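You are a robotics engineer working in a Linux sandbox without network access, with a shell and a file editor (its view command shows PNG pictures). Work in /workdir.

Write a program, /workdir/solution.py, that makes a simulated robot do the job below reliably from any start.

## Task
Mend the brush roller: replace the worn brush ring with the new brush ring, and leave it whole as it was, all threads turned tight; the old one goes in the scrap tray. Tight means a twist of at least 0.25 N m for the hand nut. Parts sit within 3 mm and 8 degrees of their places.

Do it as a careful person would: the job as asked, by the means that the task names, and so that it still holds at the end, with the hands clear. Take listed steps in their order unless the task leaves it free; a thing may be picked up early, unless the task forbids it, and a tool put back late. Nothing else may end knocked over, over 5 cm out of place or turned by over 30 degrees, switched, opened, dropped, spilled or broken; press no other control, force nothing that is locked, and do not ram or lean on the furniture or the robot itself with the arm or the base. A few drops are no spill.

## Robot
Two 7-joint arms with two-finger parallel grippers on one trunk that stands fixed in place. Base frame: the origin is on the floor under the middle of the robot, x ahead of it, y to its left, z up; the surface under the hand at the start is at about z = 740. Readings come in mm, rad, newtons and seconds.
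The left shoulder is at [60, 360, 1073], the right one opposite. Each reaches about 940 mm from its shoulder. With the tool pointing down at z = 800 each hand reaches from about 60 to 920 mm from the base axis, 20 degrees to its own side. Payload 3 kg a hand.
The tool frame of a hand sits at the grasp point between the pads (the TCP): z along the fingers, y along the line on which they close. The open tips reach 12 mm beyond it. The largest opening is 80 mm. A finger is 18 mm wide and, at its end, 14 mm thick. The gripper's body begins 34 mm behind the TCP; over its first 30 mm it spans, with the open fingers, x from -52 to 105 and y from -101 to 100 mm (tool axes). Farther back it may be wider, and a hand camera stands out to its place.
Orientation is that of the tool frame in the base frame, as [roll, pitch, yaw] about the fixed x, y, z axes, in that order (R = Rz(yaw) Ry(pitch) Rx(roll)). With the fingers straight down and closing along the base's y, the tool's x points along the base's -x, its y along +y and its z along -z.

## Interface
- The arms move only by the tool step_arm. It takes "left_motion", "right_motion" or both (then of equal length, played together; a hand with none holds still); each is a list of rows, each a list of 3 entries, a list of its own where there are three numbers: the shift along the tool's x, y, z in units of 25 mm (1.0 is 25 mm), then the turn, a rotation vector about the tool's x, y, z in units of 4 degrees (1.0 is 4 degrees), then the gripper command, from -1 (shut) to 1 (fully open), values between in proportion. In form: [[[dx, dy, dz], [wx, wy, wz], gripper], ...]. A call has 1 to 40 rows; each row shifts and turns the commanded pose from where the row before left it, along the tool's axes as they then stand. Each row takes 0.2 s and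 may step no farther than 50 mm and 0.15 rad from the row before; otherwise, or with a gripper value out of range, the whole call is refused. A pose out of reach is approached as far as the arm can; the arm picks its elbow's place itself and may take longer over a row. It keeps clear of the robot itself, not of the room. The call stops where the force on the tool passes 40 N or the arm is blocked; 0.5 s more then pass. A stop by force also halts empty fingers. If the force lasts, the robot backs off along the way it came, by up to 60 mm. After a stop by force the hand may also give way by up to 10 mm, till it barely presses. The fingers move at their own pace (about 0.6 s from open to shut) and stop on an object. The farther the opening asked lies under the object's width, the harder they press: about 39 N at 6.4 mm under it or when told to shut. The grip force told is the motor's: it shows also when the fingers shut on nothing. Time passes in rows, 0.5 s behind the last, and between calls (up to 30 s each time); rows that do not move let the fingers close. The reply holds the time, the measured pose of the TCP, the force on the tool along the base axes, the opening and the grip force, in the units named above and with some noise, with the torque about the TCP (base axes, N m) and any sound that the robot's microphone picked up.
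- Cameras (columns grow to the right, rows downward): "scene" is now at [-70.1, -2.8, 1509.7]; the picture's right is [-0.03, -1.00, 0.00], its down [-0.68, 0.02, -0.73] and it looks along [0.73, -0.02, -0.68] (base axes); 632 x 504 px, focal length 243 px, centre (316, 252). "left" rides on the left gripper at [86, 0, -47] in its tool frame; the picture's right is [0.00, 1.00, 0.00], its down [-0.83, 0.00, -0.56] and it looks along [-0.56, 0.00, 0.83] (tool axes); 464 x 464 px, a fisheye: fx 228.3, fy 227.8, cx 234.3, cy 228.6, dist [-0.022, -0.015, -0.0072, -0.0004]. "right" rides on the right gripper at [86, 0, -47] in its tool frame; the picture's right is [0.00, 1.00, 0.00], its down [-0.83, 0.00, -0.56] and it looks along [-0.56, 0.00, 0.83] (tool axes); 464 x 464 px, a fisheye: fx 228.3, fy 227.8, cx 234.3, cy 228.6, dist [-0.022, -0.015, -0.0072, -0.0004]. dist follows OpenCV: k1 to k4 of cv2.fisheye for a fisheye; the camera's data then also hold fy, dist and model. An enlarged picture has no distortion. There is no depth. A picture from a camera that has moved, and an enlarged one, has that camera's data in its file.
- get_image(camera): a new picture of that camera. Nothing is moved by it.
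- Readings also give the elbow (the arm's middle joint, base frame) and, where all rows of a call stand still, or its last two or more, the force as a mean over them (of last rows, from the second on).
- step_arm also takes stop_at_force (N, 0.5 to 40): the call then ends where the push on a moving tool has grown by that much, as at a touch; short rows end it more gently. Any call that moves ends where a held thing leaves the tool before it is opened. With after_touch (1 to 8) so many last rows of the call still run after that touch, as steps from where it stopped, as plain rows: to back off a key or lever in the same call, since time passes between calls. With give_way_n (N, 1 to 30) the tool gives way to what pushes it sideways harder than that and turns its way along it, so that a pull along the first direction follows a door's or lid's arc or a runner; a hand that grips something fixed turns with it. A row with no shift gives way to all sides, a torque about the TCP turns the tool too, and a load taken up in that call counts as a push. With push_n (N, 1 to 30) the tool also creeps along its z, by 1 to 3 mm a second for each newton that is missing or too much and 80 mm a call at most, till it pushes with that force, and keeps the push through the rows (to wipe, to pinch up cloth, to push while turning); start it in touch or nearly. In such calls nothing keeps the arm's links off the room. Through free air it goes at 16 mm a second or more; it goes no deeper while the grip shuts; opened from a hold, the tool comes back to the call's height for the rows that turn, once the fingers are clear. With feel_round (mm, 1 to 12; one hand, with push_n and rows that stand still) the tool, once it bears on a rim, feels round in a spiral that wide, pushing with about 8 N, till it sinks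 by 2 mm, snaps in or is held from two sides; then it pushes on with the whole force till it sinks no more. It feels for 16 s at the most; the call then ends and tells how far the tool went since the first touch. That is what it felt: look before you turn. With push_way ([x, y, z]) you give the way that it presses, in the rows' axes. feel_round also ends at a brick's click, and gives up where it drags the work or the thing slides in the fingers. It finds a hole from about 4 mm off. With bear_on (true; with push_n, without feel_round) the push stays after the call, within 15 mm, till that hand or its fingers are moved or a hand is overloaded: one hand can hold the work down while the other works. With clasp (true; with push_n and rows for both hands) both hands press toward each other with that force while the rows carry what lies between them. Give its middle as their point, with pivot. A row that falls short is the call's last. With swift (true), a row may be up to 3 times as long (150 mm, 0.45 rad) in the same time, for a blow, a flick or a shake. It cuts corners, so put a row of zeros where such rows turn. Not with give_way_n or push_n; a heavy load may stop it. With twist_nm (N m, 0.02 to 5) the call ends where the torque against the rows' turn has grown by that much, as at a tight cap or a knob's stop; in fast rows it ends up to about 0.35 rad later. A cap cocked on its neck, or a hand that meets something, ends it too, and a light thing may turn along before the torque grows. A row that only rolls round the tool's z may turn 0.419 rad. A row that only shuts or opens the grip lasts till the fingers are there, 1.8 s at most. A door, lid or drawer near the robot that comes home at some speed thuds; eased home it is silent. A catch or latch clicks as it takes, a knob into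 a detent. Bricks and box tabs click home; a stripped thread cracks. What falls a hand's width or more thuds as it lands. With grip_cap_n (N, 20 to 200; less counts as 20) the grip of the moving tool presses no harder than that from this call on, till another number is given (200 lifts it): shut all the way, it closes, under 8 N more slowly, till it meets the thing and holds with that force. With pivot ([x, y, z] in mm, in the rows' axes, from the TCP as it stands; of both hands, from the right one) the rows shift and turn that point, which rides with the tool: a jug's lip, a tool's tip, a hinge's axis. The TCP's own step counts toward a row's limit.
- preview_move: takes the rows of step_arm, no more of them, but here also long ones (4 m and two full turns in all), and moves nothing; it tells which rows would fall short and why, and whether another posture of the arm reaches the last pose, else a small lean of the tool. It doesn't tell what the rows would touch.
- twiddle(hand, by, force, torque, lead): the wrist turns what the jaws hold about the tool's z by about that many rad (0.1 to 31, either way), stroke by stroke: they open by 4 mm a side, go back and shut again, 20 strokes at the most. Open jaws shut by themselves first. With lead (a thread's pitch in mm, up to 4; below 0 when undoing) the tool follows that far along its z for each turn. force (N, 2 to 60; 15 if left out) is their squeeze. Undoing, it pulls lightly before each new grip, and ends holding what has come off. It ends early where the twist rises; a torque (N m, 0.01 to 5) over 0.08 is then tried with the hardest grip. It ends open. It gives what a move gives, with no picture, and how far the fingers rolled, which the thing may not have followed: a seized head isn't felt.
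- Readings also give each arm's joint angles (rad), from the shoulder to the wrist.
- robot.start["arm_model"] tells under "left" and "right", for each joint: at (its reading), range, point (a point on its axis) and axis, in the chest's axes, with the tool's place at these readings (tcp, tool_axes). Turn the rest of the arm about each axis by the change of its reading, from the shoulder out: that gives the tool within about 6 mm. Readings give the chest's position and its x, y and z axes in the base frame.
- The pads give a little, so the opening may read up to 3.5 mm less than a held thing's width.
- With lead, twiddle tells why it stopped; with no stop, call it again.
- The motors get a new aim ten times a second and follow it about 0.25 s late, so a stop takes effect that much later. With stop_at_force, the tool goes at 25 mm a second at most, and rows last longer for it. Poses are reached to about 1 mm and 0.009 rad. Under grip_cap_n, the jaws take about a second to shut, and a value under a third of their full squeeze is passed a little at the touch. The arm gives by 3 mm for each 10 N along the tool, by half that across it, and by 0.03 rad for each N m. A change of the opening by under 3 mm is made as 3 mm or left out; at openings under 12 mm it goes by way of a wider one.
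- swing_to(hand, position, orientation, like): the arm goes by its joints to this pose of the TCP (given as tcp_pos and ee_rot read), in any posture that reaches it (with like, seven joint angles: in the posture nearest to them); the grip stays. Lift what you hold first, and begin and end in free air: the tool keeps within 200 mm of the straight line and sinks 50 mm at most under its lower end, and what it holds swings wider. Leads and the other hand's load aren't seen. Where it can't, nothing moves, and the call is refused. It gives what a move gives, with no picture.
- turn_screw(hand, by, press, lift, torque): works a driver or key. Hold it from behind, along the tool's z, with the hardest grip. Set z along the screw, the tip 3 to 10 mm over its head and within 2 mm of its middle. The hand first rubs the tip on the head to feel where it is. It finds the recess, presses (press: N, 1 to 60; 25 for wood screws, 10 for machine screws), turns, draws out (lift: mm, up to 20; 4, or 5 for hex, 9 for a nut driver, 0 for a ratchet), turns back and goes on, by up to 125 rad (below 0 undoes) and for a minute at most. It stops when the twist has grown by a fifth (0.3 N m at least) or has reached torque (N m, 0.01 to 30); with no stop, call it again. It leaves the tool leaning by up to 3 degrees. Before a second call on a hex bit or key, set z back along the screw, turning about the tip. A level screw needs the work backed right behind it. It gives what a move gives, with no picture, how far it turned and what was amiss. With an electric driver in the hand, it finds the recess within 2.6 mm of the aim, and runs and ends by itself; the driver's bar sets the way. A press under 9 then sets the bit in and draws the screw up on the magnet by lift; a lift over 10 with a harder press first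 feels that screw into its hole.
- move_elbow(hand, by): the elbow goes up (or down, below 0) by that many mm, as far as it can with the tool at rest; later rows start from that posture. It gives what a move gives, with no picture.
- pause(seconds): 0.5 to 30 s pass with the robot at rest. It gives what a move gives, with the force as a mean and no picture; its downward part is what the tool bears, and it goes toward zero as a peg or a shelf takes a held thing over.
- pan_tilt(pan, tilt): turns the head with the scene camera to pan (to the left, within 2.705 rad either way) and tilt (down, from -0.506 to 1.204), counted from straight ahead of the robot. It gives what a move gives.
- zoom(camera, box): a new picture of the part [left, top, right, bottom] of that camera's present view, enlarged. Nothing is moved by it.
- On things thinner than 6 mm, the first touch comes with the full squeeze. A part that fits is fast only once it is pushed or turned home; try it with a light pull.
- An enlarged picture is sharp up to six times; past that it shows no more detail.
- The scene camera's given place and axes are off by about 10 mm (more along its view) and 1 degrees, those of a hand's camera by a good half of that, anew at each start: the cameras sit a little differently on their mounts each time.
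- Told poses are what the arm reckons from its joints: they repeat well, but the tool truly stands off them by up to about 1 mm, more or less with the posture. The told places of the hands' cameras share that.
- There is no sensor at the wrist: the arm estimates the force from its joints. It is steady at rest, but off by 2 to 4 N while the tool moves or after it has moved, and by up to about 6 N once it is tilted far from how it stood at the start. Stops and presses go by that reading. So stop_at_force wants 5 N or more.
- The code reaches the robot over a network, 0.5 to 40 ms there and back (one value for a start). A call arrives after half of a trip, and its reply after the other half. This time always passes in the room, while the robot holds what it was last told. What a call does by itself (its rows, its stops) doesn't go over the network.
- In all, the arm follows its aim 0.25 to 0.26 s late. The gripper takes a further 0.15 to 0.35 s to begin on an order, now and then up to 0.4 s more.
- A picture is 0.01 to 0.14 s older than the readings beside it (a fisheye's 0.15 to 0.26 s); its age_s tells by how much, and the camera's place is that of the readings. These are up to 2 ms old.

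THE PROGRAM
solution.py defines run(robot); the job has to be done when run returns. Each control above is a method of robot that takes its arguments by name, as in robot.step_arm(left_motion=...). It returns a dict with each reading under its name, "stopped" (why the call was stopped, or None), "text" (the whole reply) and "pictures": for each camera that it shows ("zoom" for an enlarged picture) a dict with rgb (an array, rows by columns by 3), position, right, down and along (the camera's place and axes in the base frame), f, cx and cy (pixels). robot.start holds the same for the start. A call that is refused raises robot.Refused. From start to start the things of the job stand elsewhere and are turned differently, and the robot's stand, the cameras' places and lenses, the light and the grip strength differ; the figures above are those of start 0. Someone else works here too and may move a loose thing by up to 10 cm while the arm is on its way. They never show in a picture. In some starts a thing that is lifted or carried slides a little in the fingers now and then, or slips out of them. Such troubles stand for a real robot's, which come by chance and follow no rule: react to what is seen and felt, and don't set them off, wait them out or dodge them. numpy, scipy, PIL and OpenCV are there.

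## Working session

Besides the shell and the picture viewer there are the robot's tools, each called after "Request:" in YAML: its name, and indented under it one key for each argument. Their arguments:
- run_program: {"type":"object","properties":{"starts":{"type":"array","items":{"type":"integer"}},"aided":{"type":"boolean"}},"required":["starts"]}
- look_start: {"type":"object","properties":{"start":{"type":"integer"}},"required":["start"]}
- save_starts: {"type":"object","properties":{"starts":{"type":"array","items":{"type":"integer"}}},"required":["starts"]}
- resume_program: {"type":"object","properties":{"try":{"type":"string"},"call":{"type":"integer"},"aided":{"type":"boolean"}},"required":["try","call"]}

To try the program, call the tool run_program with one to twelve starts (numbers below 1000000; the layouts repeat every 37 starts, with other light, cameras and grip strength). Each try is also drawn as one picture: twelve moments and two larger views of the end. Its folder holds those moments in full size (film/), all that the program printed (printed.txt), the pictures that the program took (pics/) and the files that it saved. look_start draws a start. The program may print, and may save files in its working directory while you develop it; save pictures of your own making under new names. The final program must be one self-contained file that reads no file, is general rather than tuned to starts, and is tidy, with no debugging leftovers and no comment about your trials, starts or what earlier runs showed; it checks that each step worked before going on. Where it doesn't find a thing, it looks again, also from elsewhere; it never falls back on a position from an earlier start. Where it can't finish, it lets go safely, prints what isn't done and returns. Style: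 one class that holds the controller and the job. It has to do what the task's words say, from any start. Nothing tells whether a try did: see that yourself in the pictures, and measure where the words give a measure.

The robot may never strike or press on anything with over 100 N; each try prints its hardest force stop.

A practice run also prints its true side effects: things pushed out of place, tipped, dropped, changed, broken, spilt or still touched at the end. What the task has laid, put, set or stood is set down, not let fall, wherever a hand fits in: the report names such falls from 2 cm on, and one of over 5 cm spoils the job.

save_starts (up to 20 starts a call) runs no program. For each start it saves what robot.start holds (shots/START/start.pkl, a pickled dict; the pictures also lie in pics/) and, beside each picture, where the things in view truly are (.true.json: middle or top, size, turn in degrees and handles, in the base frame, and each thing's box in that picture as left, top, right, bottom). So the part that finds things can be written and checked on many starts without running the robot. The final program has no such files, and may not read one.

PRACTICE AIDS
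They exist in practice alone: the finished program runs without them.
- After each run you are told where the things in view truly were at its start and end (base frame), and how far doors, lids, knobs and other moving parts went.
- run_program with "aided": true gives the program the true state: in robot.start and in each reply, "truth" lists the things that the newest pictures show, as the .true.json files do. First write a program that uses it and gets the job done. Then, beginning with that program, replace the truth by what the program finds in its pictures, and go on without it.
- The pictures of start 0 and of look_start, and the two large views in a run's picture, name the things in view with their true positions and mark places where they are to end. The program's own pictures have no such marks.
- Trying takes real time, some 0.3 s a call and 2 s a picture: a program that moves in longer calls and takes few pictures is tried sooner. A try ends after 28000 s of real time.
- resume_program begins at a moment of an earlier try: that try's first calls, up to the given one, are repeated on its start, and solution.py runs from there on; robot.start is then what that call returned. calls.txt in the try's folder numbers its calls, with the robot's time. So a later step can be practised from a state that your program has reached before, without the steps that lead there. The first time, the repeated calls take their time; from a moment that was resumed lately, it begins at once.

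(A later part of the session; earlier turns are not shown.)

```bash
cd /workdir && sed -n 1,480p dev/job.py
```

```text
"""Mend the washer brush roller: swap its worn brush ring for the new one.

The roller is a stack of parts on an upright hexagonal shaft, clamped by a hand nut. The parts
above the worn ring are taken off one by one and laid on the bench, the worn ring goes to the
scrap tray, and the stack is built up again with the new ring.

The shaft stands far above the lower parts, so they are gripped with a leaning hand. Its camera
then looks down the bore of the held part, which is how part and shaft are lined up.

Lengths are in mm and angles in degrees. A hand's stance is its grip point, its heading (the
compass direction of its camera side) and its lean (from straight down toward that heading).
"""
from collections import namedtuple
from contextlib import suppress
from itertools import islice, product

import cv2
import numpy as np
from scipy.optimize import differential_evolution, least_squares, minimize

Kind = namedtuple("Kind", "height radius width bite offset lean period outline colour band solid")
Place = namedtuple("Place", "top yaw tilt score", defaults=(0.0, np.zeros(2), 0.0))
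Hold = namedtuple("Hold", "name slant yaw")
Stance = namedtuple("Stance", "hand point heading lean")
View = namedtuple("View", "camera picture origin axes")


class Trouble(Exception):
    """A step did not work."""


def polygon(radii, angles, depth):
    """Evenly spaced points and tangents of a closed outline, depth below a part's top."""
    angles = np.radians(angles)
    corners = np.column_stack([radii * np.cos(angles), radii * np.sin(angles)])
    corners = np.vstack([corners, corners[:1]])
    sides = np.diff(corners, axis=0)
    lengths = np.linalg.norm(sides, axis=1)
    starts = np.r_[0, np.cumsum(lengths)]
    along = np.arange(0.4, starts[-1], 0.8)
    side = np.searchsorted(starts, along) - 1
    tangents = sides[side] / lengths[side, None]
    return corners[side] + tangents * (along - starts[side])[:, None], tangents, depth


def circle(radius, depth=0.0, lobes=0.0):
    angles = np.arange(0, 360, 2.0)
    return polygon(radius * (1 + lobes * np.cos(np.radians(6 * angles))), angles, depth)


def hexagon(across_flats, depth=0.0):
    return polygon(across_flats / np.sqrt(3), np.arange(0, 360, 60.0), depth)


def teeth(depth):
    angles = (np.arange(0, 360, 30.0)[:, None] + [-10.5, -3.5, 3.5, 10.5]).ravel()
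    return polygon(np.tile([23.7, 29.0, 29.0, 23.7], 12), angles, depth)


def brush_ring(lean, colour, bristles, hub):
    solid = [(21, 0, 10, hub), (27.5, 10, 11, hub), (46, 11, 31, bristles), (27.5, 31, 32, hub)]
    return Kind(32, 47, 41.2, 8.5, 0, lean, 60, [hexagon(20), circle(21), circle(27.5, 10)],
                colour, (32, 42, 11), solid)


# width is what the jaws read on a part, bite how far they reach below its top, offset how far their
# middle is from its axis, and lean that of the hand which fits it. period is the turn after which it
# fits again (0 if round), band the radii and depth at which it shows its colour, and solid its shape
# as cylinders: radius, upper and lower depth, colour.
KINDS = {
    "hand nut": Kind(23, 22, 39.5, 13, 0, 0, 60,
                     [circle(5.35, 0, 0.08), circle(17.1, 0, 0.085), circle(19.95, 2, 0.085)],
                     "red", (8, 15, 0), [(20, 0, 14, "red"), (12, 14, 19, "red"), (13, 19, 23, "brass")]),
    "sprocket": Kind(20, 29, 37.4, 9.5, 0, 50, 60, [hexagon(20), circle(19), teeth(14)],
                     "grey", (13, 17, 0), [(19, 0, 14, "grey"), (26.5, 14, 20, "grey")]),
    "end disc": Kind(16, 42, 37.6, 9, 0, 50, 0, [circle(11.6), circle(19), circle(42, 12)],
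                     "grey", (24, 38, 12), [(19, 0, 12, "grey"), (42, 12, 16, "grey")]),
    "spacer": Kind(12, 25, 49, 8.5, 0, 50, 0, [circle(11.6, 1), circle(12.8), circle(25)],
                   "orange", (15, 23, 0), [(25, 0, 12, "orange")]),
    "top ring": brush_ring(55, "green", "green", "grey"),
    "worn ring": brush_ring(62, "brown", "dark", "wood"),
    "new ring": brush_ring(62, "green", "green", "grey"),
    "shaft": Kind(0, 12, 0, 0, 0, 55, 60, [circle(4.1), hexagon(12.8, 20), hexagon(19.2, 26)],
                  None, None, None),
}
# The same parts lying on their heads. Those wider than the jaws are pinched between bore and rim.
UPTURNED = "upturned "
KINDS.update({UPTURNED + name: KINDS[name]._replace(**underside) for name, underside in {
    "hand nut": dict(width=25.5, bite=8, colour="brass", band=(7, 12, 0),
                     outline=[circle(6.2), circle(13), circle(19.95, 11, 0.085)]),
    "sprocket": dict(width=56, bite=8, band=(13, 22, 0), outline=[hexagon(20), teeth(0)]),
    "end disc": dict(width=31.5, bite=4, offset=26, band=(16, 38, 0), outline=[circle(11.6), circle(42)]),
    **{ring: dict(width=36, bite=4, offset=28.5, band=(32, 42, 1), outline=[hexagon(20), circle(27.5)])
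       for ring in ("top ring", "worn ring", "new ring")}}.items()})
STACK = ["hand nut", "sprocket", "end disc", "top ring", "spacer", "worn ring"]

BENCH = 740.0            # first guess of the bench's height
NUT_TOP = 213.0          # heights over the bench
STUD_TOP = 210.0
TRAVEL = 262.0
RING_HEIGHT = 32.0
PITCH = 1.5
NUT_TORQUE = 0.55
TRAY = (160.0, 150.0, 35.0)
TRAY_FLOOR = 4.0

SIDE = {"left": 1, "right": -1}
GRIP_AHEAD = 4.0         # the grip point lies this far beyond the TCP
PAD_EDGE = np.array([[9.0, 8.5], [6.5, 11.0]])
HAND_BOXES = [((-19, 19), (-101, 101), (-105, -37)),
              ((-52, -29), (-18, 18), (-84, -47)),
              ((74, 110), (-15, 15), (-86, -53))]
FAST, STEADY, SLOW = 30.0, 5.0, 2.0     # mm a row
TRIES = 8
TOUCH = 8.0                             # N
VIEWPOINTS = [(310, 20, 70), (260, 15, 50), (240, 35, 90), (200, 0, 45), (200, -15, 110), (150, 20, 70),
              (130, 45, 110), (110, 35, 50), (90, 55, 55), (75, 62, 130)]     # heading, lean, height
CELL = 4.0                              # mm, of the maps of the bench


def rotation(vector):
    return cv2.Rodrigues(np.asarray(vector, float))[0]


def rotation_vector(matrix):
    return cv2.Rodrigues(matrix)[0].ravel()


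def spin(yaw):
    return rotation([0, 0, np.radians(yaw)])


def up(height):
    return np.array([0.0, 0.0, height])


def wrap(angle, period):
    return (angle + period / 2) % period - period / 2 if period else 0.0


def square(middle, half, step):
    """The points of a level grid round a point; its rows run along x."""
    ticks = np.arange(-round(half / step), round(half / step) + 1) * step
    return np.dstack(np.meshgrid(ticks, ticks, [0.0], indexing="ij")) + middle


def apart(points, point):
    """Level distances."""
    return np.linalg.norm(points[..., :2] - point[:2], axis=-1)


def other(hand):
    return "right" if hand == "left" else "left"


def tool_axes(heading, lean):
    return spin(heading) @ rotation([0, -np.radians(lean), 0]) @ np.diag([1.0, -1.0, -1.0])


def tool_pose(stance):
    axes = tool_axes(stance.heading, stance.lean)
    return stance.point - GRIP_AHEAD * axes[:, 2], axes


def raised(stance, by):
    return stance._replace(point=stance.point + up(by))


def drawn_back(stance, by):
    return stance._replace(point=stance.point - by * tool_axes(stance.heading, stance.lean)[:, 2])


def at_height(stance, height):
    return stance._replace(point=np.r_[stance.point[:2], height])


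def between(start, goal, share, bow=0.0):
    """A stance on the way between two others; a bow bends that way toward the robot."""
    point, heading, lean = (a + share * (b - a) for a, b in zip(start[1:], goal[1:]))
    point[:2] *= 1 - bow * np.sin(np.pi * share)
    return Stance(goal.hand, point, heading, lean)


class BrushRollerJob:
    """The robot's controller, its sight, and the steps of the job."""

    def __init__(self, robot):
        self.robot = robot
        self.reading = robot.start
        self.opening = {hand: 80.0 for hand in SIDE}
        self.aim = {hand: self.measured_pose(hand) for hand in SIDE}
        self.mount_error = {camera: np.zeros(6) for camera in ("scene", "left", "right")}
        self.calibrated = set()
        self.mount = {}
        for hand in SIDE:
            view = self.view(hand, robot.start["pictures"][hand])
            position, axes = self.aim[hand]
            self.mount[hand] = axes.T @ (view.origin - position), axes.T @ view.axes
        self.bench = BENCH
        self.wood = {}
        self.scene_shift = np.zeros(3)
        self.lying = {}
        self.held = {}
        self.lost = {}
        self.clutter = np.zeros((0, 4))
        self.stack = NUT_TOP
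        self.shaft = self.nut_axis = self.tray = self.bare = self.worker = self.topmost = None

    # ------------------------------------------------------------------ motion

    def measured_pose(self, hand):
        roll, pitch, yaw = self.reading[hand + "_ee_rot"]
        axes = rotation([0, 0, yaw]) @ rotation([0, pitch, 0]) @ rotation([roll, 0, 0])
        return np.array(self.reading[hand + "_tcp_pos"], float), axes

    def stance(self, hand):
        """The stance that the hand was last told to take."""
        position, axes = self.aim[hand]
        heading = np.degrees(np.arctan2(axes[0, 1], -axes[1, 1]))
        middle = (np.degrees(self.reading[hand + "_joint angles"][6]) - 200) * SIDE[hand]
        lean = np.degrees(np.arctan2(axes[2, 0], -axes[2, 2]))
        return Stance(hand, position + GRIP_AHEAD * axes[:, 2],
                      middle + wrap(heading - middle, 360), lean)

    def gap(self, hand):
        return self.reading[hand + "_finger_gap"]

    def play(self, hand, steps, **options):
        """Plays (shift, turn) steps in the tool's axes; tells why the call stopped, if it did."""
        grip = self.opening[hand] / 40 - 1
        rows = [[(shift / 25).tolist(), (np.degrees(turn) / 4).tolist(), grip]
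                for shift, turn in steps]
        self.reading = self.robot.step_arm(**{hand + "_motion": rows}, **options)
        return self.reading["stopped"]

    def hold_still(self, hand, rows, **options):
        return self.play(hand, [(np.zeros(3), np.zeros(3))] * rows, **options)

    def move(self, goal, pace=FAST, guard=None, bow=0.0):
        """Moves to a stance; False if the hand was stopped or fell short."""
        hand, start = goal.hand, self.stance(goal.hand)
        length = np.linalg.norm(goal.point - start.point) + bow * np.pi * np.linalg.norm(goal.point[:2])
        rows = max(length / pace, np.hypot(goal.heading - start.heading, goal.lean - start.lean) / 5)
        shares = np.linspace(0, 1, int(rows) + 2 + 2 * (rows > 1 and pace > STEADY))[1:]
        if pace > STEADY:
            shares = (shares + (1 - np.cos(np.pi * shares)) / 2) / 2
        steps = []
        position, axes = self.aim[hand]
        for share in np.r_[shares, 1.0]:
            pose = tool_pose(between(start, goal, share, bow))
            steps.append((axes.T @ (pose[0] - position), rotation_vector(axes.T @ pose[1])))
            position, axes = pose
        options = {"stop_at_force": guard} if guard else {}
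        stopped = any(self.play(hand, steps[i:i + 40], **options) for i in range(0, len(steps), 40))
        now = self.measured_pose(hand)
        miss = max(np.linalg.norm(now[0] - position),
                   80 * np.linalg.norm(rotation_vector(axes.T @ now[1])))
        self.aim[hand] = now if stopped or miss > 1 else (position, axes)
        self.check_hold(hand)
        return not stopped and miss < 4

    def go(self, goal, pace=FAST, guard=None, bow=0.0):
        """A move that has to arrive."""
        if not (self.move(goal, pace, guard, bow) or self.move(goal, STEADY, guard or 12)):
            raise Trouble(f"the {goal.hand} hand could not get to {goal.point.round()}")

    def rise(self, hand, height, pace=FAST, guard=None):
        now = self.stance(hand)
        if now.point[2] < height - 2:
            self.go(at_height(now, height), pace, guard)

    def travel(self, goal):
        """Goes up, across and down to a stance, no higher than what stands on the way asks for."""
        start, ceiling = self.stance(goal.hand), self.bench + TRAVEL
        height = max(start.point[2], goal.point[2])
        while height < ceiling and not self.way_is_clear(start, goal, height):
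            height = min(height + 40, ceiling)
        self.rise(goal.hand, min(height, ceiling))
        across = at_height(goal, max(min(height, ceiling), goal.point[2]))
        bow = next((bow for bow in (0, 0.1, 0.2) if self.posture(across, bow, True)), 0.3)
        self.go(across, bow=bow)
        if across.point[2] > goal.point[2]:
            self.go(goal)

    def set_jaws(self, hand, opening):
        if opening != self.opening[hand] or not opening:
            self.opening[hand] = float(opening)
            self.hold_still(hand, 3)

    def retire(self, hand):
        """Takes a hand up and out to its own side."""
        rest = Stance(hand, np.array([400.0, 450 * SIDE[hand], self.bench + 400]), -180.0 * SIDE[hand], 0.0)
        if np.linalg.norm(self.stance(hand).point - rest.point) > 20:
            self.rise(hand, self.bench + TRAVEL)
            self.go(rest, bow=0.1)

    def check_hold(self, hand):
        hold = self.held.get(hand)
        if hold and self.gap(hand) < KINDS[hold.name].width - 5:
            del self.held[hand]
            self.lose(hold.name, self.stance(hand).point, "slipped out of the fingers")

    def lose(self, name, near, how):
        self.lying.pop(name, None)
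        self.lost[name.removeprefix(UPTURNED)] = near
        raise Trouble(f"the {name} {how}")

    # ------------------------------------------------------------------ reach and clearance

    def arm_at(self, hand, joints):
        """The tool's pose and each joint's point and axis, in the base frame."""
        model = self.robot.start["arm_model"][hand]
        turn = np.array(self.robot.start["chest axes"]).T
        shift = np.array(self.robot.start["chest position"], float)
        points, axes = [], []
        for point, axis, angle in zip(np.array(model["point"]), np.array(model["axis"]),
                                      joints - model["at"]):
            points.append(turn @ point + shift)
            axes.append(turn @ axis)
            turn = turn @ rotation(axis * angle)
            shift = points[-1] - turn @ point
        return (turn @ model["tcp"] + shift, turn @ np.array(model["tool_axes"]).T,
                np.array(points), np.array(axes))

    def posture(self, goal, bow=0.0, all_the_way=False):
        """Joint points and axes with which the arm would take a stance; None if out of reach."""
        hand, start = goal.hand, self.stance(goal.hand)
        joints = np.array(self.reading[hand + "_joint angles"], float)
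        low, high = np.array(self.robot.start["arm_model"][hand]["range"]).T + [[0.12], [-0.12]]
        low[3] = 0.6
        for share in np.linspace(0, 1, 13)[1:]:
            position, axes = tool_pose(between(start, goal, share, bow))
            for _ in range(20 if share == 1 else 6):
                at, turned, points, hinges = self.arm_at(hand, joints)
                error = np.r_[(position - at) / 300, rotation_vector(axes @ turned.T)]
                if np.linalg.norm(error) < (0.002 if share == 1 else 0.01):
                    break
                jacobian = np.vstack([np.cross(hinges, at - points).T / 300, hinges.T])
                change = jacobian.T @ np.linalg.solve(jacobian @ jacobian.T + 0.003 * np.eye(6), error)
                joints = np.clip(joints + np.clip(change, -0.3, 0.3), low, high)
            else:
                if all_the_way or share == 1:
                    return None
        return points, hinges

    def obstacles(self, without=None):
        """What stands on the bench, as upright cylinders: x, y, radius, height of the top."""
        rows = [np.r_[place.top[:2], KINDS[name].radius, place.top[2]]
                for name, place in self.lying.items() if name != without]
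        rows += [np.r_[self.shaft.top[:2], radius, self.bench + height] for radius, height in
                 ((68, 14), (48, min(self.stack, 172)), (30, self.stack), (12, NUT_TOP))]
        for along in np.linspace(-1, 1, 9):
            for wall in ((along, 1), (along, -1), (1, along), (-1, along)):
                offset = spin(self.tray.yaw)[:2, :2] @ np.multiply(wall, TRAY[:2]) / 2
                rows.append(np.r_[self.tray.top[:2] + offset, 8, self.bench + TRAY[2]])
        return np.vstack(rows + [self.clutter])

    def clearance(self, balls, obstacles):
        """The least distance from balls (x, y, z, radius) to the obstacles."""
        middle = balls[:, :2].mean(axis=0)
        near = obstacles[np.linalg.norm(obstacles[:, :2] - middle, axis=1) < 450]
        beside = np.linalg.norm(balls[:, None, :2] - near[:, :2], axis=2) - near[:, 2]
        above = balls[:, 2:3] - near[:, 3]
        distance = np.hypot(np.maximum(beside, 0), np.maximum(above, 0)) - balls[:, 3:]
        return distance.min(initial=np.inf)

    def hand_balls(self, stance, opening):
        """The hand, its camera and the last link of the wrist as balls in the base frame."""
        balls = [(x, y, z, 0) for xs, ys, zs in HAND_BOXES for x in xs for z in zs
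                 for y in np.linspace(*ys, int(ys[1] / 10) + 2)]
        balls += [(0, sign * (opening / 2 + out), z, 11)
                  for sign in (1, -1) for out, z in ((6, 2), (17, -25))]
        balls += [(0, 0, z, 48) for z in (-150, -200, -250)]
        balls = np.array(balls, float)
        position, axes = tool_pose(stance)
        balls[:, :3] = balls[:, :3] @ axes.T + position
        return balls

    def way_is_clear(self, start, goal, height):
        hold = self.held.get(goal.hand)
        obstacles = self.obstacles()
        if abs(goal.heading - start.heading) + abs(goal.lean - start.lean) > 70:
            return False
        for share in np.linspace(0, 1, 9):
            stance = at_height(between(start, goal, share), height)
            balls = [self.hand_balls(stance, 80)]
            if hold:
                kind = KINDS[hold.name]
                balls.append([np.r_[stance.point - up(10), kind.radius + kind.offset]])
            wrist = stance.point - 214 * tool_pose(stance)[1][:, 2]
            if (self.clearance(np.vstack(balls), obstacles) < 15
                    or self.clearance(np.array([np.r_[wrist, 160]]), obstacles) < 0):
                return False
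        return self.posture(at_height(goal, height), all_the_way=True) is not None

    def can_take(self, stance, opening=80, without=None, room=12):
        """Whether the arm reaches a stance, and the hover over it, without touching anything."""
        obstacles = self.obstacles(without)
        balls = self.hand_balls(stance, opening)
        if (balls[balls[:, 3] == 0, 2].min() < self.bench + 3
                or self.clearance(balls, obstacles) < room):
            return False
        posture = self.posture(stance)
        if posture is None or self.posture(at_height(stance, self.bench + TRAVEL)) is None:
            return False
        points, hinges = posture
        elbow, wrist = points[3], points[4]
        forearm = [np.r_[wrist + s * (elbow - wrist) + offset * hinges[5], radius]
                   for s in (0, 0.2, 0.4) for offset, radius in ((0, 62), (-85, 48))]
        return self.clearance(np.array(forearm), obstacles) > room + 8

    def grip_stance(self, hand, name, top, heading, lean, tilt=0.0):
        """The stance in which the pads bite a part; tilt is the lean of the part's own axis."""
        kind, slant, axes = KINDS[name], np.radians(lean - tilt), tool_axes(heading, tilt)
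        tip = ((PAD_EDGE - [0, GRIP_AHEAD]) @ [abs(np.sin(slant)), np.cos(slant)]).max()
        return Stance(hand, top + axes @ [0, kind.offset, kind.bite - tip], float(heading), float(lean))

    def open_for(self, name):
        kind = KINDS[name]
        return 2 * kind.offset - 14 if kind.offset else min(kind.width + 22, 80)

    def fits(self, hand, name, top, heading, lean, tilt=0.0, room=12):
        stance = self.grip_stance(hand, name, top, heading, lean, tilt)
        return self.can_take(stance, self.open_for(name), name, room)

    def free_spots(self, name, near):
        """Where on the bare bench a part's top could come to lie, near and roomy spots first."""
        kind = KINDS[name]
        obstacles = self.obstacles(name)
        spots = self.bare[self.bare[:, 2] > kind.radius + 30]
        cost = np.linalg.norm(spots[:, :2] - near[:2], axis=1) - 1.5 * np.minimum(spots[:, 2], 130)
        for spot in spots[np.argsort(cost)[:900], :2]:
            if self.clearance(np.array([np.r_[spot, 0, kind.radius]]), obstacles) > 30:
                yield np.r_[spot, self.bench + kind.height]

    # ------------------------------------------------------------------ pictures

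    def view(self, camera, picture):
        """A picture with its camera's pose, corrected by what is known of the mount."""
        axes = np.column_stack([picture["right"], picture["down"], picture["along"]])
        error = self.mount_error[camera]
        origin = picture["position"] + axes @ error[:3]
        if camera == "scene":
            origin = origin + self.scene_shift
        return View(camera, picture, origin, axes @ rotation(error[3:]))

    def snap(self, camera):
        return self.view(camera, self.robot.get_image(camera=camera)["pictures"][camera])

    def close_up(self, hand, middle, radius):
        """An enlarged picture of the level disc round a point, by a hand's camera."""
        position, axes = self.measured_pose(hand)
        shift, turn = self.mount[hand]
        lens = dict(self.robot.start["pictures"][hand], position=position + axes @ shift)
        lens["right"], lens["down"], lens["along"] = (axes @ turn).T
        rim = [middle + spin(angle)[:, 0] * radius for angle in range(0, 360, 30)]
        pixels = self.project(self.view(hand, lens), np.array(rim))
        centre = (pixels.max(axis=0) + pixels.min(axis=0)) / 2
        size = lens["rgb"].shape[0]
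        half = np.clip(np.ptp(pixels, axis=0).max() / 2, size / 12, size / 3)
        centre = np.clip(centre, half + 1, size - half - 1)
        box = [int(round(edge)) for edge in np.r_[centre - half, centre + half]]
        return self.view(hand, self.robot.zoom(camera=hand, box=box)["pictures"]["zoom"])

    def project(self, view, points):
        picture = view.picture
        ray = (points - view.origin) @ view.axes
        off_axis = np.maximum(np.linalg.norm(ray[..., :2], axis=-1), 1e-9)
        if picture.get("model") == "fisheye":
            angle = np.arctan2(off_axis, ray[..., 2])
            bent = angle * (1 + sum(k * angle ** (2 * i + 2) for i, k in enumerate(picture["dist"])))
            scale = np.where(angle < 1.1, bent / off_axis, 1e3)
        else:
            scale = 1 / np.maximum(ray[..., 2], 1e-3)
        focal = [picture["f"], picture.get("fy", picture["f"])]
        return ray[..., :2] * scale[..., None] * focal + [picture["cx"], picture["cy"]]

    @staticmethod
    def cast(view, points, middle):
        """Where a camera sees points on the level plane through a point, counted from that point."""
```

```bash
cd /workdir && sed -n 480,900p dev/job.py
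```

```text
        """Where a camera sees points on the level plane through a point, counted from that point."""
        rays = points - view.origin
        return (view.origin + rays * (middle[2] - view.origin[2]) / rays[..., 2:] - middle)[..., :2]

    def rectify(self, view, middle, half, step):
        """The log colours of a level square round a point (NaN out of view)."""
        pixels = np.clip(self.project(view, square(middle, half, step)) - 0.5, -10, 1e4).astype(np.float32)
        blur = max(0.6, 0.5 * step * view.picture["f"] / np.linalg.norm(middle - view.origin))
        image = cv2.GaussianBlur(view.picture["rgb"].astype(np.float32), (0, 0), blur)
        return cv2.remap(np.log(image + 8), pixels, None, cv2.INTER_LINEAR,
                         borderValue=(np.nan,) * 3)

    def learn_wood(self, view, middle):
        """Notes the bench's tint in this camera; all colours are judged against it."""
        plane = self.rectify(view, np.r_[middle[:2], self.bench], 300, CELL).reshape(-1, 3)
        tint = (plane - plane[:, 1:2])[:, [0, 2]]
        self.wood[view.camera] = np.median(tint[(tint[:, 0] > 0.05) & (tint[:, 1] < -0.12)], axis=0)

    def colours(self, view, middle, half, step):
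        """Masks of each colour over a level square."""
        plane = self.rectify(view, middle, half, step)
        red, blue = ((plane - plane[..., 1:2])[..., [0, 2]] - self.wood[view.camera]).transpose(2, 0, 1)
        wood, brown = np.hypot(red, blue) < 0.085, (red > -0.15) & (red < 0.3) & (abs(blue) < 0.25)
        shade = np.median(plane[wood, 1]) if wood.any() else 0.0
        return {"wood": wood,
                "brown": brown,
                "dark": brown & (plane[..., 1] < shade - 0.45),
                "red": (red > 0.45) & (blue > -0.02),
                "orange": (red > 0.18) & (blue < -0.08) & (blue > -red - 0.35),
                "yellow": (blue < -0.35) & (abs(red) < 0.3),
                "brass": (blue < -0.2) & (red > -0.3),
                "green": (red < -0.4) & (blue < 0.3),
                "grey": (red > -0.36) & (red < -0.06) & (blue > 0.1)}

    def colour_share(self, view, middle, half, step, colour, band):
        """For each place of a part's top, the share of a band round it that has the colour."""
        inner, outer, depth = band
        radius = apart(square(np.zeros(3), outer, step), np.zeros(2))
        kernel = ((radius >= inner) & (radius <= outer)).astype(np.float32)
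        mask = self.colours(view, middle - up(depth), half, step)[colour].astype(np.float32)
        return cv2.filter2D(mask, -1, kernel / kernel.sum(), borderType=cv2.BORDER_CONSTANT)

    def edges(self, view, middle, half, step):
        """Edge directions over a level square as doubled angles, evened out in contrast."""
        plane = self.rectify(view, middle, half, step)
        dx, dy = (np.nan_to_num(d) for d in np.gradient(cv2.GaussianBlur(plane, (0, 0), 1), axis=(0, 1)))
        energy = (dx * dx + dy * dy).sum(axis=2)
        norm = 0.5 * energy + cv2.GaussianBlur(energy, (0, 0), 3) + 1e-4
        return np.dstack([(dy * dy - dx * dx).sum(axis=2), -2 * (dx * dy).sum(axis=2)]) / norm[..., None]

    @staticmethod
    def doubled(tangents):
        return np.column_stack([tangents[:, 0] ** 2 - tangents[:, 1] ** 2,
                                2 * tangents[:, 0] * tangents[:, 1]])

    @staticmethod
    def peak(score, middle, step):
        index = np.unravel_index(np.argmax(score), score.shape)
        return middle + np.r_[(np.array(index) - len(score) // 2) * step, 0], float(score[index])

    def match(self, view, name, middle, reach, step):
        """The best match of a part's outline and colour within reach of a point."""
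        kind = KINDS[name]
        half, span = reach + kind.radius + 4, int(kind.radius / step) + 3
        fields = {depth: self.edges(view, middle - up(depth), half, step)
                  for depth in {line[2] for line in kind.outline}}
        grid = square(middle, half, step)
        weight = (apart(grid, middle) <= reach) * 1.0
        for known, place in self.lying.items():
            weight *= known == name or apart(grid, place.top) > 30
        if kind.colour:
            share = self.colour_share(view, middle, half, step, kind.colour, kind.band)
            weight *= np.clip(share / 0.4, 0, 1)
        best = Place(middle)
        for yaw in np.arange(0, kind.period or 1, 6.0):
            turn, score = spin(yaw)[:2, :2], 0
            for points, tangents, depth in kind.outline:
                kernel = np.zeros((2 * span + 1, 2 * span + 1, 2), np.float32)
                cells = np.round(points @ turn.T / step).astype(int) + span
                np.add.at(kernel, tuple(cells.T), self.doubled(tangents @ turn.T) / len(points))
                score += sum(cv2.filter2D(fields[depth][..., i], -1, kernel[..., i]) for i in (0, 1))
            top, value = self.peak(score * weight / len(kind.outline), middle, step)
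            if value > best.score:
                best = Place(top, yaw, score=value)
        return best

    def refine(self, view, name, place, free="xyw"):
        """Fits a part's outline closely; free names what may change: x, y, z, w (yaw), t (tilt)."""
        kind = KINDS[name]
        chosen = [i for i, key in enumerate("xyzwtt") if key in free and (key != "w" or kind.period)]
        start = np.r_[place.top, place.yaw, place.tilt]
        unit = np.array([1.0, 1.0, 3.0, 3.0, 3.0, 3.0])
        for step in (0.5, 0.25):
            middle = start[:3].copy()
            fields = {depth: self.edges(view, middle - up(depth), kind.radius + 8, step)
                      for depth in {line[2] for line in kind.outline}}

            def misfit(change):
                pose = start.copy()
                pose[chosen] += change * unit[chosen]
                turn = rotation(np.radians([pose[4], pose[5], 0])) @ spin(pose[3])
                total = 0.0
                for points, tangents, depth in kind.outline:
                    line = points @ turn[:, :2].T - depth * turn[:, 2] + pose[:3]
                    cells = self.cast(view, line, middle - up(depth)) / step + len(fields[depth]) // 2
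                    found = cv2.remap(fields[depth], cells[None, :, ::-1].astype(np.float32), None,
                                      cv2.INTER_LINEAR)[0]
                    total += (found * self.doubled(tangents @ turn[:2, :2].T)).sum(axis=1).mean()
                return -total / len(kind.outline)

            simplex = np.vstack([np.zeros(len(chosen)), step * np.eye(len(chosen))])
            fit = minimize(misfit, simplex[0], method="Nelder-Mead",
                           options={"initial_simplex": simplex, "xatol": 0.02, "fatol": 1e-3})
            start[chosen] += fit.x * unit[chosen]
        return Place(start[:3], wrap(start[3], kind.period), start[4:], -fit.fun)

    def sight(self, hand, name, top, reach=12, free="xyw"):
        """Looks for a part near a point with a hand's camera; None if it is not there."""
        if reach > 30:
            view = self.close_up(hand, top, KINDS[name].radius + reach)
            top, reach = self.match(view, name, top, reach, 1.0).top, 10
        view = self.close_up(hand, top, KINDS[name].radius + reach + 4)
        rough = self.match(view, name, top, reach, 0.6)
        place = self.refine(view, name, rough, free)
        return place if min(rough.score, place.score) > 0.25 else None

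    def fit_solid(self, views, name, middle):
        """The pose in which a part's shape best covers its colours in several views."""
        kind, half = KINDS[name], 110
        rim = np.array([spin(angle)[:, 0] for angle in range(0, 360, 15)])
        cylinders = [np.vstack([radius * rim + up(depth - kind.height / 2) for depth in (upper, lower)])
                     for radius, upper, lower, _ in kind.solid]
        evidence = []
        for view in views:
            masks = self.colours(view, middle, half, 1.0)
            evidence.append(np.array([0.0 * masks["wood"]] + [2.0 * masks[c[3]] - 1 for c in kind.solid]))

        def cover(pose):
            axes, found = tool_axes(*pose[3:]), []
            for view, maps in zip(views, evidence):
                labels = np.zeros(maps.shape[1:], np.uint8)
                eye = (view.origin - pose[:3]) @ axes[:, 2]
                for index in np.argsort([-abs(eye - points[:, 2].mean()) for points in cylinders]):
                    cells = self.cast(view, cylinders[index] @ axes.T + pose[:3], middle) + half
                    hull = cv2.convexHull((16 * cells[:, ::-1]).astype(np.int32))
                    cv2.fillConvexPoly(labels, hull, int(index) + 1, shift=4)
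                covered = np.nonzero(labels)
                found.append(maps[(labels[covered], *covered)])
            return np.concatenate(found)

        bounds = [(middle[0] - 45, middle[0] + 45), (middle[1] - 45, middle[1] + 45),
                  (self.bench + kind.height / 2 - 2, self.bench + 60), (-270, 270), (0, 180)]
        pose = differential_evolution(lambda pose: -cover(pose).sum(), bounds, strategy="rand1bin",
                                      popsize=12, maxiter=70, recombination=0.9, polish=False, seed=0).x
        top = pose[:3] - tool_axes(*pose[3:])[:, 2] * kind.height / 2
        return Place(top, 0.0, -pose[4] * spin(pose[3])[:2, 1], cover(pose).mean())

    def look_down_on(self, point, height):
        """Brings a hand's camera over a point, the working hand's if it can; gives the hand."""
        for hand in (self.worker, other(self.worker)):
            for heading in (130, 90, 200, 270, 330):
                stance = Stance(hand, np.r_[point[:2], self.bench + height], -heading * SIDE[hand], 35.0)
                if self.can_take(stance):
                    self.use(hand)
                    self.travel(stance)
                    return hand
        return self.look_down_on(point, TRAVEL) if height < TRAVEL else None

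    def look_round(self, hand, top, radius):
        """Close-ups of the surroundings of a point from as many sides as a hand can get to."""
        views = []
        for heading, lean, height in VIEWPOINTS:
            stance = Stance(hand, top + up(height), -heading * SIDE[hand], lean)
            if self.can_take(stance, room=15):
                self.travel(stance)
                views.append(self.close_up(hand, top, radius))
        return views

    def calibrate(self, hand, name, top):
        """Finds how a hand's camera sits from several views of one part; gives the part's top."""
        views = self.look_round(hand, top, KINDS[name].radius + 24)
        height = top[2]
        for reach in (22, 4):
            rays = []
            for view in views:
                view = self.view(hand, view.picture)
                place = self.refine(view, name, self.match(view, name, top, reach, 0.6), "xyzw")
                if place.score > 0.25:
                    rays.append((view.picture, (place.top - view.origin) @ view.axes))

            if len(rays) < 3:
                break

            def misfit(values):
                self.mount_error[hand] = values[:6] * [1, 1, 1, 0.01, 0.01, 0.01]
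                errors = [values[:3] / 15, values[3:6] / 2.5, [(values[8] - height) / 8]]
                for picture, ray in rays:
                    view = self.view(hand, picture)
                    seen = (values[6:] - view.origin) @ view.axes
                    errors.append(seen[:2] - ray[:2] * seen[2] / ray[2])
                return np.concatenate(errors)

            fit = least_squares(misfit, np.r_[np.zeros(6), top], loss="soft_l1", f_scale=0.6)
            errors = misfit(fit.x)[7:]
            top = fit.x[6:]
        if len(rays) < 3 or np.median(np.abs(errors)) > 0.8:
            self.mount_error[hand] = np.zeros(6)
            return None
        self.calibrated.add(hand)
        return top

    # ------------------------------------------------------------------ the bench as a whole

    def find_roller(self, view, middle):
        """The nut's top: a red knob over two green rings."""
        score = self.colour_share(view, middle + up(NUT_TOP), 800, CELL, "red", (0, 16, 4))
        toward = np.r_[(view.origin - middle)[:2], 0]
        for height in (45, 133):
            front = middle + up(height) + 45 * toward / np.linalg.norm(toward)
            score = score * self.colour_share(view, front, 800, CELL, "green", (0, 14, 0))
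        top, value = self.peak(score, middle + up(NUT_TOP), CELL)
        return Place(top, score=value) if value > 0.1 else None

    def find_ring(self, view, middle, roller):
        """The new ring: green bristles round a pale hub, away from the roller."""
        middle = middle + up(RING_HEIGHT)
        score = (self.colour_share(view, middle, 800, CELL, "green", (28, 44, 16))
                 * self.colour_share(view, middle, 800, CELL, "grey", (0, 22, 2))
                 * (0.3 + self.colour_share(view, middle, 800, CELL, "wood", (62, 76, 20))))
        score[apart(square(middle, 800, CELL), roller) < 85] = 0
        top, value = self.peak(score, middle, CELL)
        return Place(top, score=value) if value > 0.2 else None

    def find_tray(self, view, middle, half):
        """The scrap tray: a yellow box with bare bench round it; its top is its floor."""
        middle = np.r_[middle[:2], self.bench + TRAY[2] * 0.6]
        masks = self.colours(view, middle, half, CELL)
        evidence = masks["yellow"].astype(np.float32) - masks["wood"]
        grid = square(np.zeros(3), 136, CELL)[..., :2]
        best = None
        for yaw in range(0, 180, 6):
            beyond = (np.abs(grid @ spin(yaw)[:2, :2]) - np.array(TRAY[:2]) / 2).max(axis=2)
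            kernel = ((beyond < 0) / np.sum(beyond < 0)
                      - ((beyond > 0) & (beyond < 25)) / np.sum(beyond < 0)).astype(np.float32)
            score = cv2.filter2D(evidence, -1, kernel, borderType=cv2.BORDER_CONSTANT)
            inside = cv2.filter2D(masks["yellow"].astype(np.float32), -1, np.maximum(kernel, 0))
            top, value = self.peak(score * (inside > 0.3), middle, CELL)
            if value > (best.score if best else 0.5):
                best = Place(np.r_[top[:2], self.bench + TRAY_FLOOR], yaw, score=value)
        return best

    def hidden(self, view, grid, margin):
        """Which points of a level grid lie at or behind the roller, the tray or a known part."""
        hidden = np.zeros(grid.shape[:2], bool)
        obstacles = self.obstacles()
        for x, y, radius, top in obstacles[:len(obstacles) - len(self.clutter)]:
            for z in np.r_[np.arange(self.bench, top, 20), top]:
                stretch = (view.origin[2] - grid[0, 0, 2]) / (view.origin[2] - z)
                shadow = view.origin[:2] + stretch * ([x, y] - view.origin[:2])
                hidden |= apart(grid, shadow) < stretch * radius + margin
        return hidden

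    def map_bench(self, view):
        """Notes the bare parts of the bench, and everything else on it as clutter."""
        middle = np.r_[self.shaft.top[:2], self.bench]
        grid = square(middle, 800, CELL)
        bare = cv2.medianBlur(self.colours(view, middle, 800, CELL)["wood"].astype(np.uint8), 5)
        known = self.hidden(view, grid, 24) | (apart(grid, self.tray.top) < 110)
        room = cv2.distanceTransform(bare, cv2.DIST_L2, 5) * CELL
        self.bare = np.dstack([grid[..., :2], room])[::5, ::5].reshape(-1, 3)
        standing = (bare == 0) & ~known
        heights = np.zeros(bare.shape)
        for height in range(15, 256, 15):
            heights[standing] = height
            standing &= ~self.colours(view, middle + up(height), 800, CELL)["wood"]
        heights = cv2.dilate(heights, np.ones((4, 4)))[::4, ::4]
        cells = grid[::4, ::4, :2][heights > 0]
        clutter = np.column_stack([cells, np.full(len(cells), 10), self.bench + heights[heights > 0]])
        self.clutter = clutter[cells[:, 0] > middle[0] - 280]

    def survey(self):
        """Finds roller, new ring and tray with the head's camera; gives the view that shows them."""
        middle = np.array([700.0, 0.0, self.bench])
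        for pan, tilt in ((None, None), (0.0, 0.8), (0.4, 0.75), (-0.4, 0.75), (0.0, 0.6)):
            if pan is not None:
                for hand in SIDE:
                    self.retire(hand)
                self.robot.pan_tilt(pan=pan, tilt=tilt)
            view = self.snap("scene")
            self.learn_wood(view, middle)
            self.shaft = self.find_roller(view, middle)
            self.tray = self.find_tray(view, middle, 800)
            ring = self.shaft and self.find_ring(view, middle, self.shaft.top)
            if ring and self.tray:
                self.lying["new ring"] = ring
                return view
        raise Trouble("roller, new ring and scrap tray were not all found")

    def get_bearings(self):
        """Surveys the bench, chooses the working hand and measures the roller with its camera."""
        scene = self.survey()
        self.map_bench(scene)
        for hand in SIDE:
            self.learn_wood(self.view(hand, self.robot.start["pictures"][hand]), self.aim[hand][0])
        self.worker = "left" if self.shaft.top[1] > 0 else "right"
        hand = self.look_down_on(self.shaft.top, TRAVEL + 40)
        place = hand and self.sight(hand, "hand nut", self.shaft.top, 80)
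        self.use(self.worker)
        top = place and self.calibrate(self.worker, "hand nut", place.top)
        if top is None:
            self.retire(self.worker)
            raise Trouble("the hand nut is not seen clearly on the roller")
        shift = np.r_[(top - self.shaft.top)[:2], top[2] - NUT_TOP - self.bench]
        self.bench += shift[2]
        self.scene_shift += shift
        self.shaft = Place(np.r_[top[:2], self.bench + STUD_TOP])
        self.tray = self.tray._replace(top=self.tray.top + shift)
        self.lying["new ring"] = Place(self.lying["new ring"].top + shift)
        self.map_bench(self.view("scene", scene.picture))

    # ------------------------------------------------------------------ finding parts

    def use(self, hand):
        """Clears the other hand out of the way."""
        self.retire(other(hand))

    def seat(self, name):
        """Where a part's top is in the whole roller."""
        above = STACK[:STACK.index("worn ring" if name == "new ring" else name)]
        return np.r_[self.shaft.top[:2], self.bench + NUT_TOP - sum(KINDS[n].height for n in above)]

    @staticmethod
    def plain_heading(hand, lean):
        return -SIDE[hand] * (90.0 if lean > 25 else 180.0)

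    def over_shaft(self, name, height=TRAVEL):
        hand, lean = self.worker, KINDS[name].lean
        point = np.r_[self.shaft.top[:2], self.bench + height]
        return Stance(hand, point, self.plain_heading(hand, lean), lean)

    def find_on_shaft(self, name):
        """Looks for a part on the shaft, at its seat or caught higher up; None if it is not there."""
        hand, seat = self.worker, self.seat(name)
        self.use(hand)
        self.travel(self.over_shaft(name))
        best = None
        for height in np.arange(seat[2], self.bench + STUD_TOP + KINDS[name].height, 9):
            place = self.sight(hand, name, np.r_[seat[:2], height], 6, "xyzw")
            if place and place.score > (best.score if best else 0.4):
                best = place
                if abs(place.top[2] - seat[2]) < 4:
                    break
        return best

    def is_seated(self, name):
        place = self.find_on_shaft(name)
        return place is not None and abs(place.top[2] - self.seat(name)[2]) < 3.5

    def inspect(self, name, hand, heading, lean):
        """Hovers over where a loose part should lie and finds it there."""
        top = self.lying[name].top
        self.use(hand)
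        if hand not in self.calibrated and self.calibrate(hand, name, top) is None:
            self.lose(name, top, f"is not seen clearly by the {hand} hand")
        self.travel(Stance(hand, top + up(75), heading, lean))
        place = self.sight(hand, name, top) or self.sight(hand, name, top, 40)
        if place is None or place.score < 0.45:
            self.lose(name, top, "is not where it lay")
        self.lying[name] = place
        return place

    def check_neighbours(self, point):
        """Looks whether the parts round a point still lie where they did."""
        hand = self.look_down_on(point, TRAVEL)
        for name, place in list(self.lying.items()):
            if hand and apart(place.top, point) < 260 and not self.sight(hand, name, place.top):
                self.lost[name.removeprefix(UPTURNED)] = self.lying.pop(name).top

    def candidates(self, hand, name, middle):
        """Points within a hand's view at which a lost part may lie."""
        kind = KINDS[name]
        middle = np.r_[middle[:2], self.bench + kind.height]
        view = self.close_up(hand, middle, 200)
        places = [self.match(view, side, middle, 150, 1.0) for side in self.sides(name)]
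        points = [place.top for place in sorted(places, key=lambda p: -p.score) if place.score > 0.3]
        middle = middle - up(kind.height / 2)
        grid = square(middle, 170, 2.0)
        mask = self.colours(view, middle, 170, 2.0)[max(kind.solid)[3]] & ~self.hidden(view, grid, 4)
        share = cv2.blur(mask.astype(np.float32), (int(kind.radius),) * 2)
        bare = self.bare[self.bare[:, 2] > 0]
        for _ in range(4):
            point, value = self.peak(share, middle, 2.0)
            share[apart(grid, point) < 60] = 0
            if value > 0.2 and apart(bare, point).min() < 15 + 60 * (apart(point, self.shaft.top) < 200):
                points.append(point)
        return points

    @staticmethod
    def sides(name):
        return [side for side in (name, UPTURNED + name) if side in KINDS]

    def best_side(self, name, fit):
        """Which side of a part is up, by the better of two fits; gives that side and its place."""
        fits = [(side, fit(side)) for side in self.sides(name)]
        return max((pair for pair in fits if pair[1]), key=lambda pair: pair[1].score,
                   default=(name, Place(None)))

    def examine(self, name, point):
        """Looks closely at what may be a lost part and notes how it lies; False if it is not that."""
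        kind = KINDS[name]
        top = np.r_[point[:2], self.bench + kind.height]
        hand = self.look_down_on(top, 130)
        if hand is None:
            return False
        side, place = self.best_side(name, lambda side: self.sight(hand, side, top, 30, "xyzwt"))
        if place.score > 0.55 and np.linalg.norm(place.tilt) < 6:
            level = top[2] if abs(place.top[2] - top[2]) < 3 or hand not in self.calibrated else place.top[2]
            self.lying[side] = Place(np.r_[place.top[:2], level], place.yaw)
            return True
        views = self.look_round(hand, top + up(20), kind.radius + 60)
        solid = self.fit_solid(views[::len(views) // 4 + 1], name, top) if len(views) > 1 else None
```

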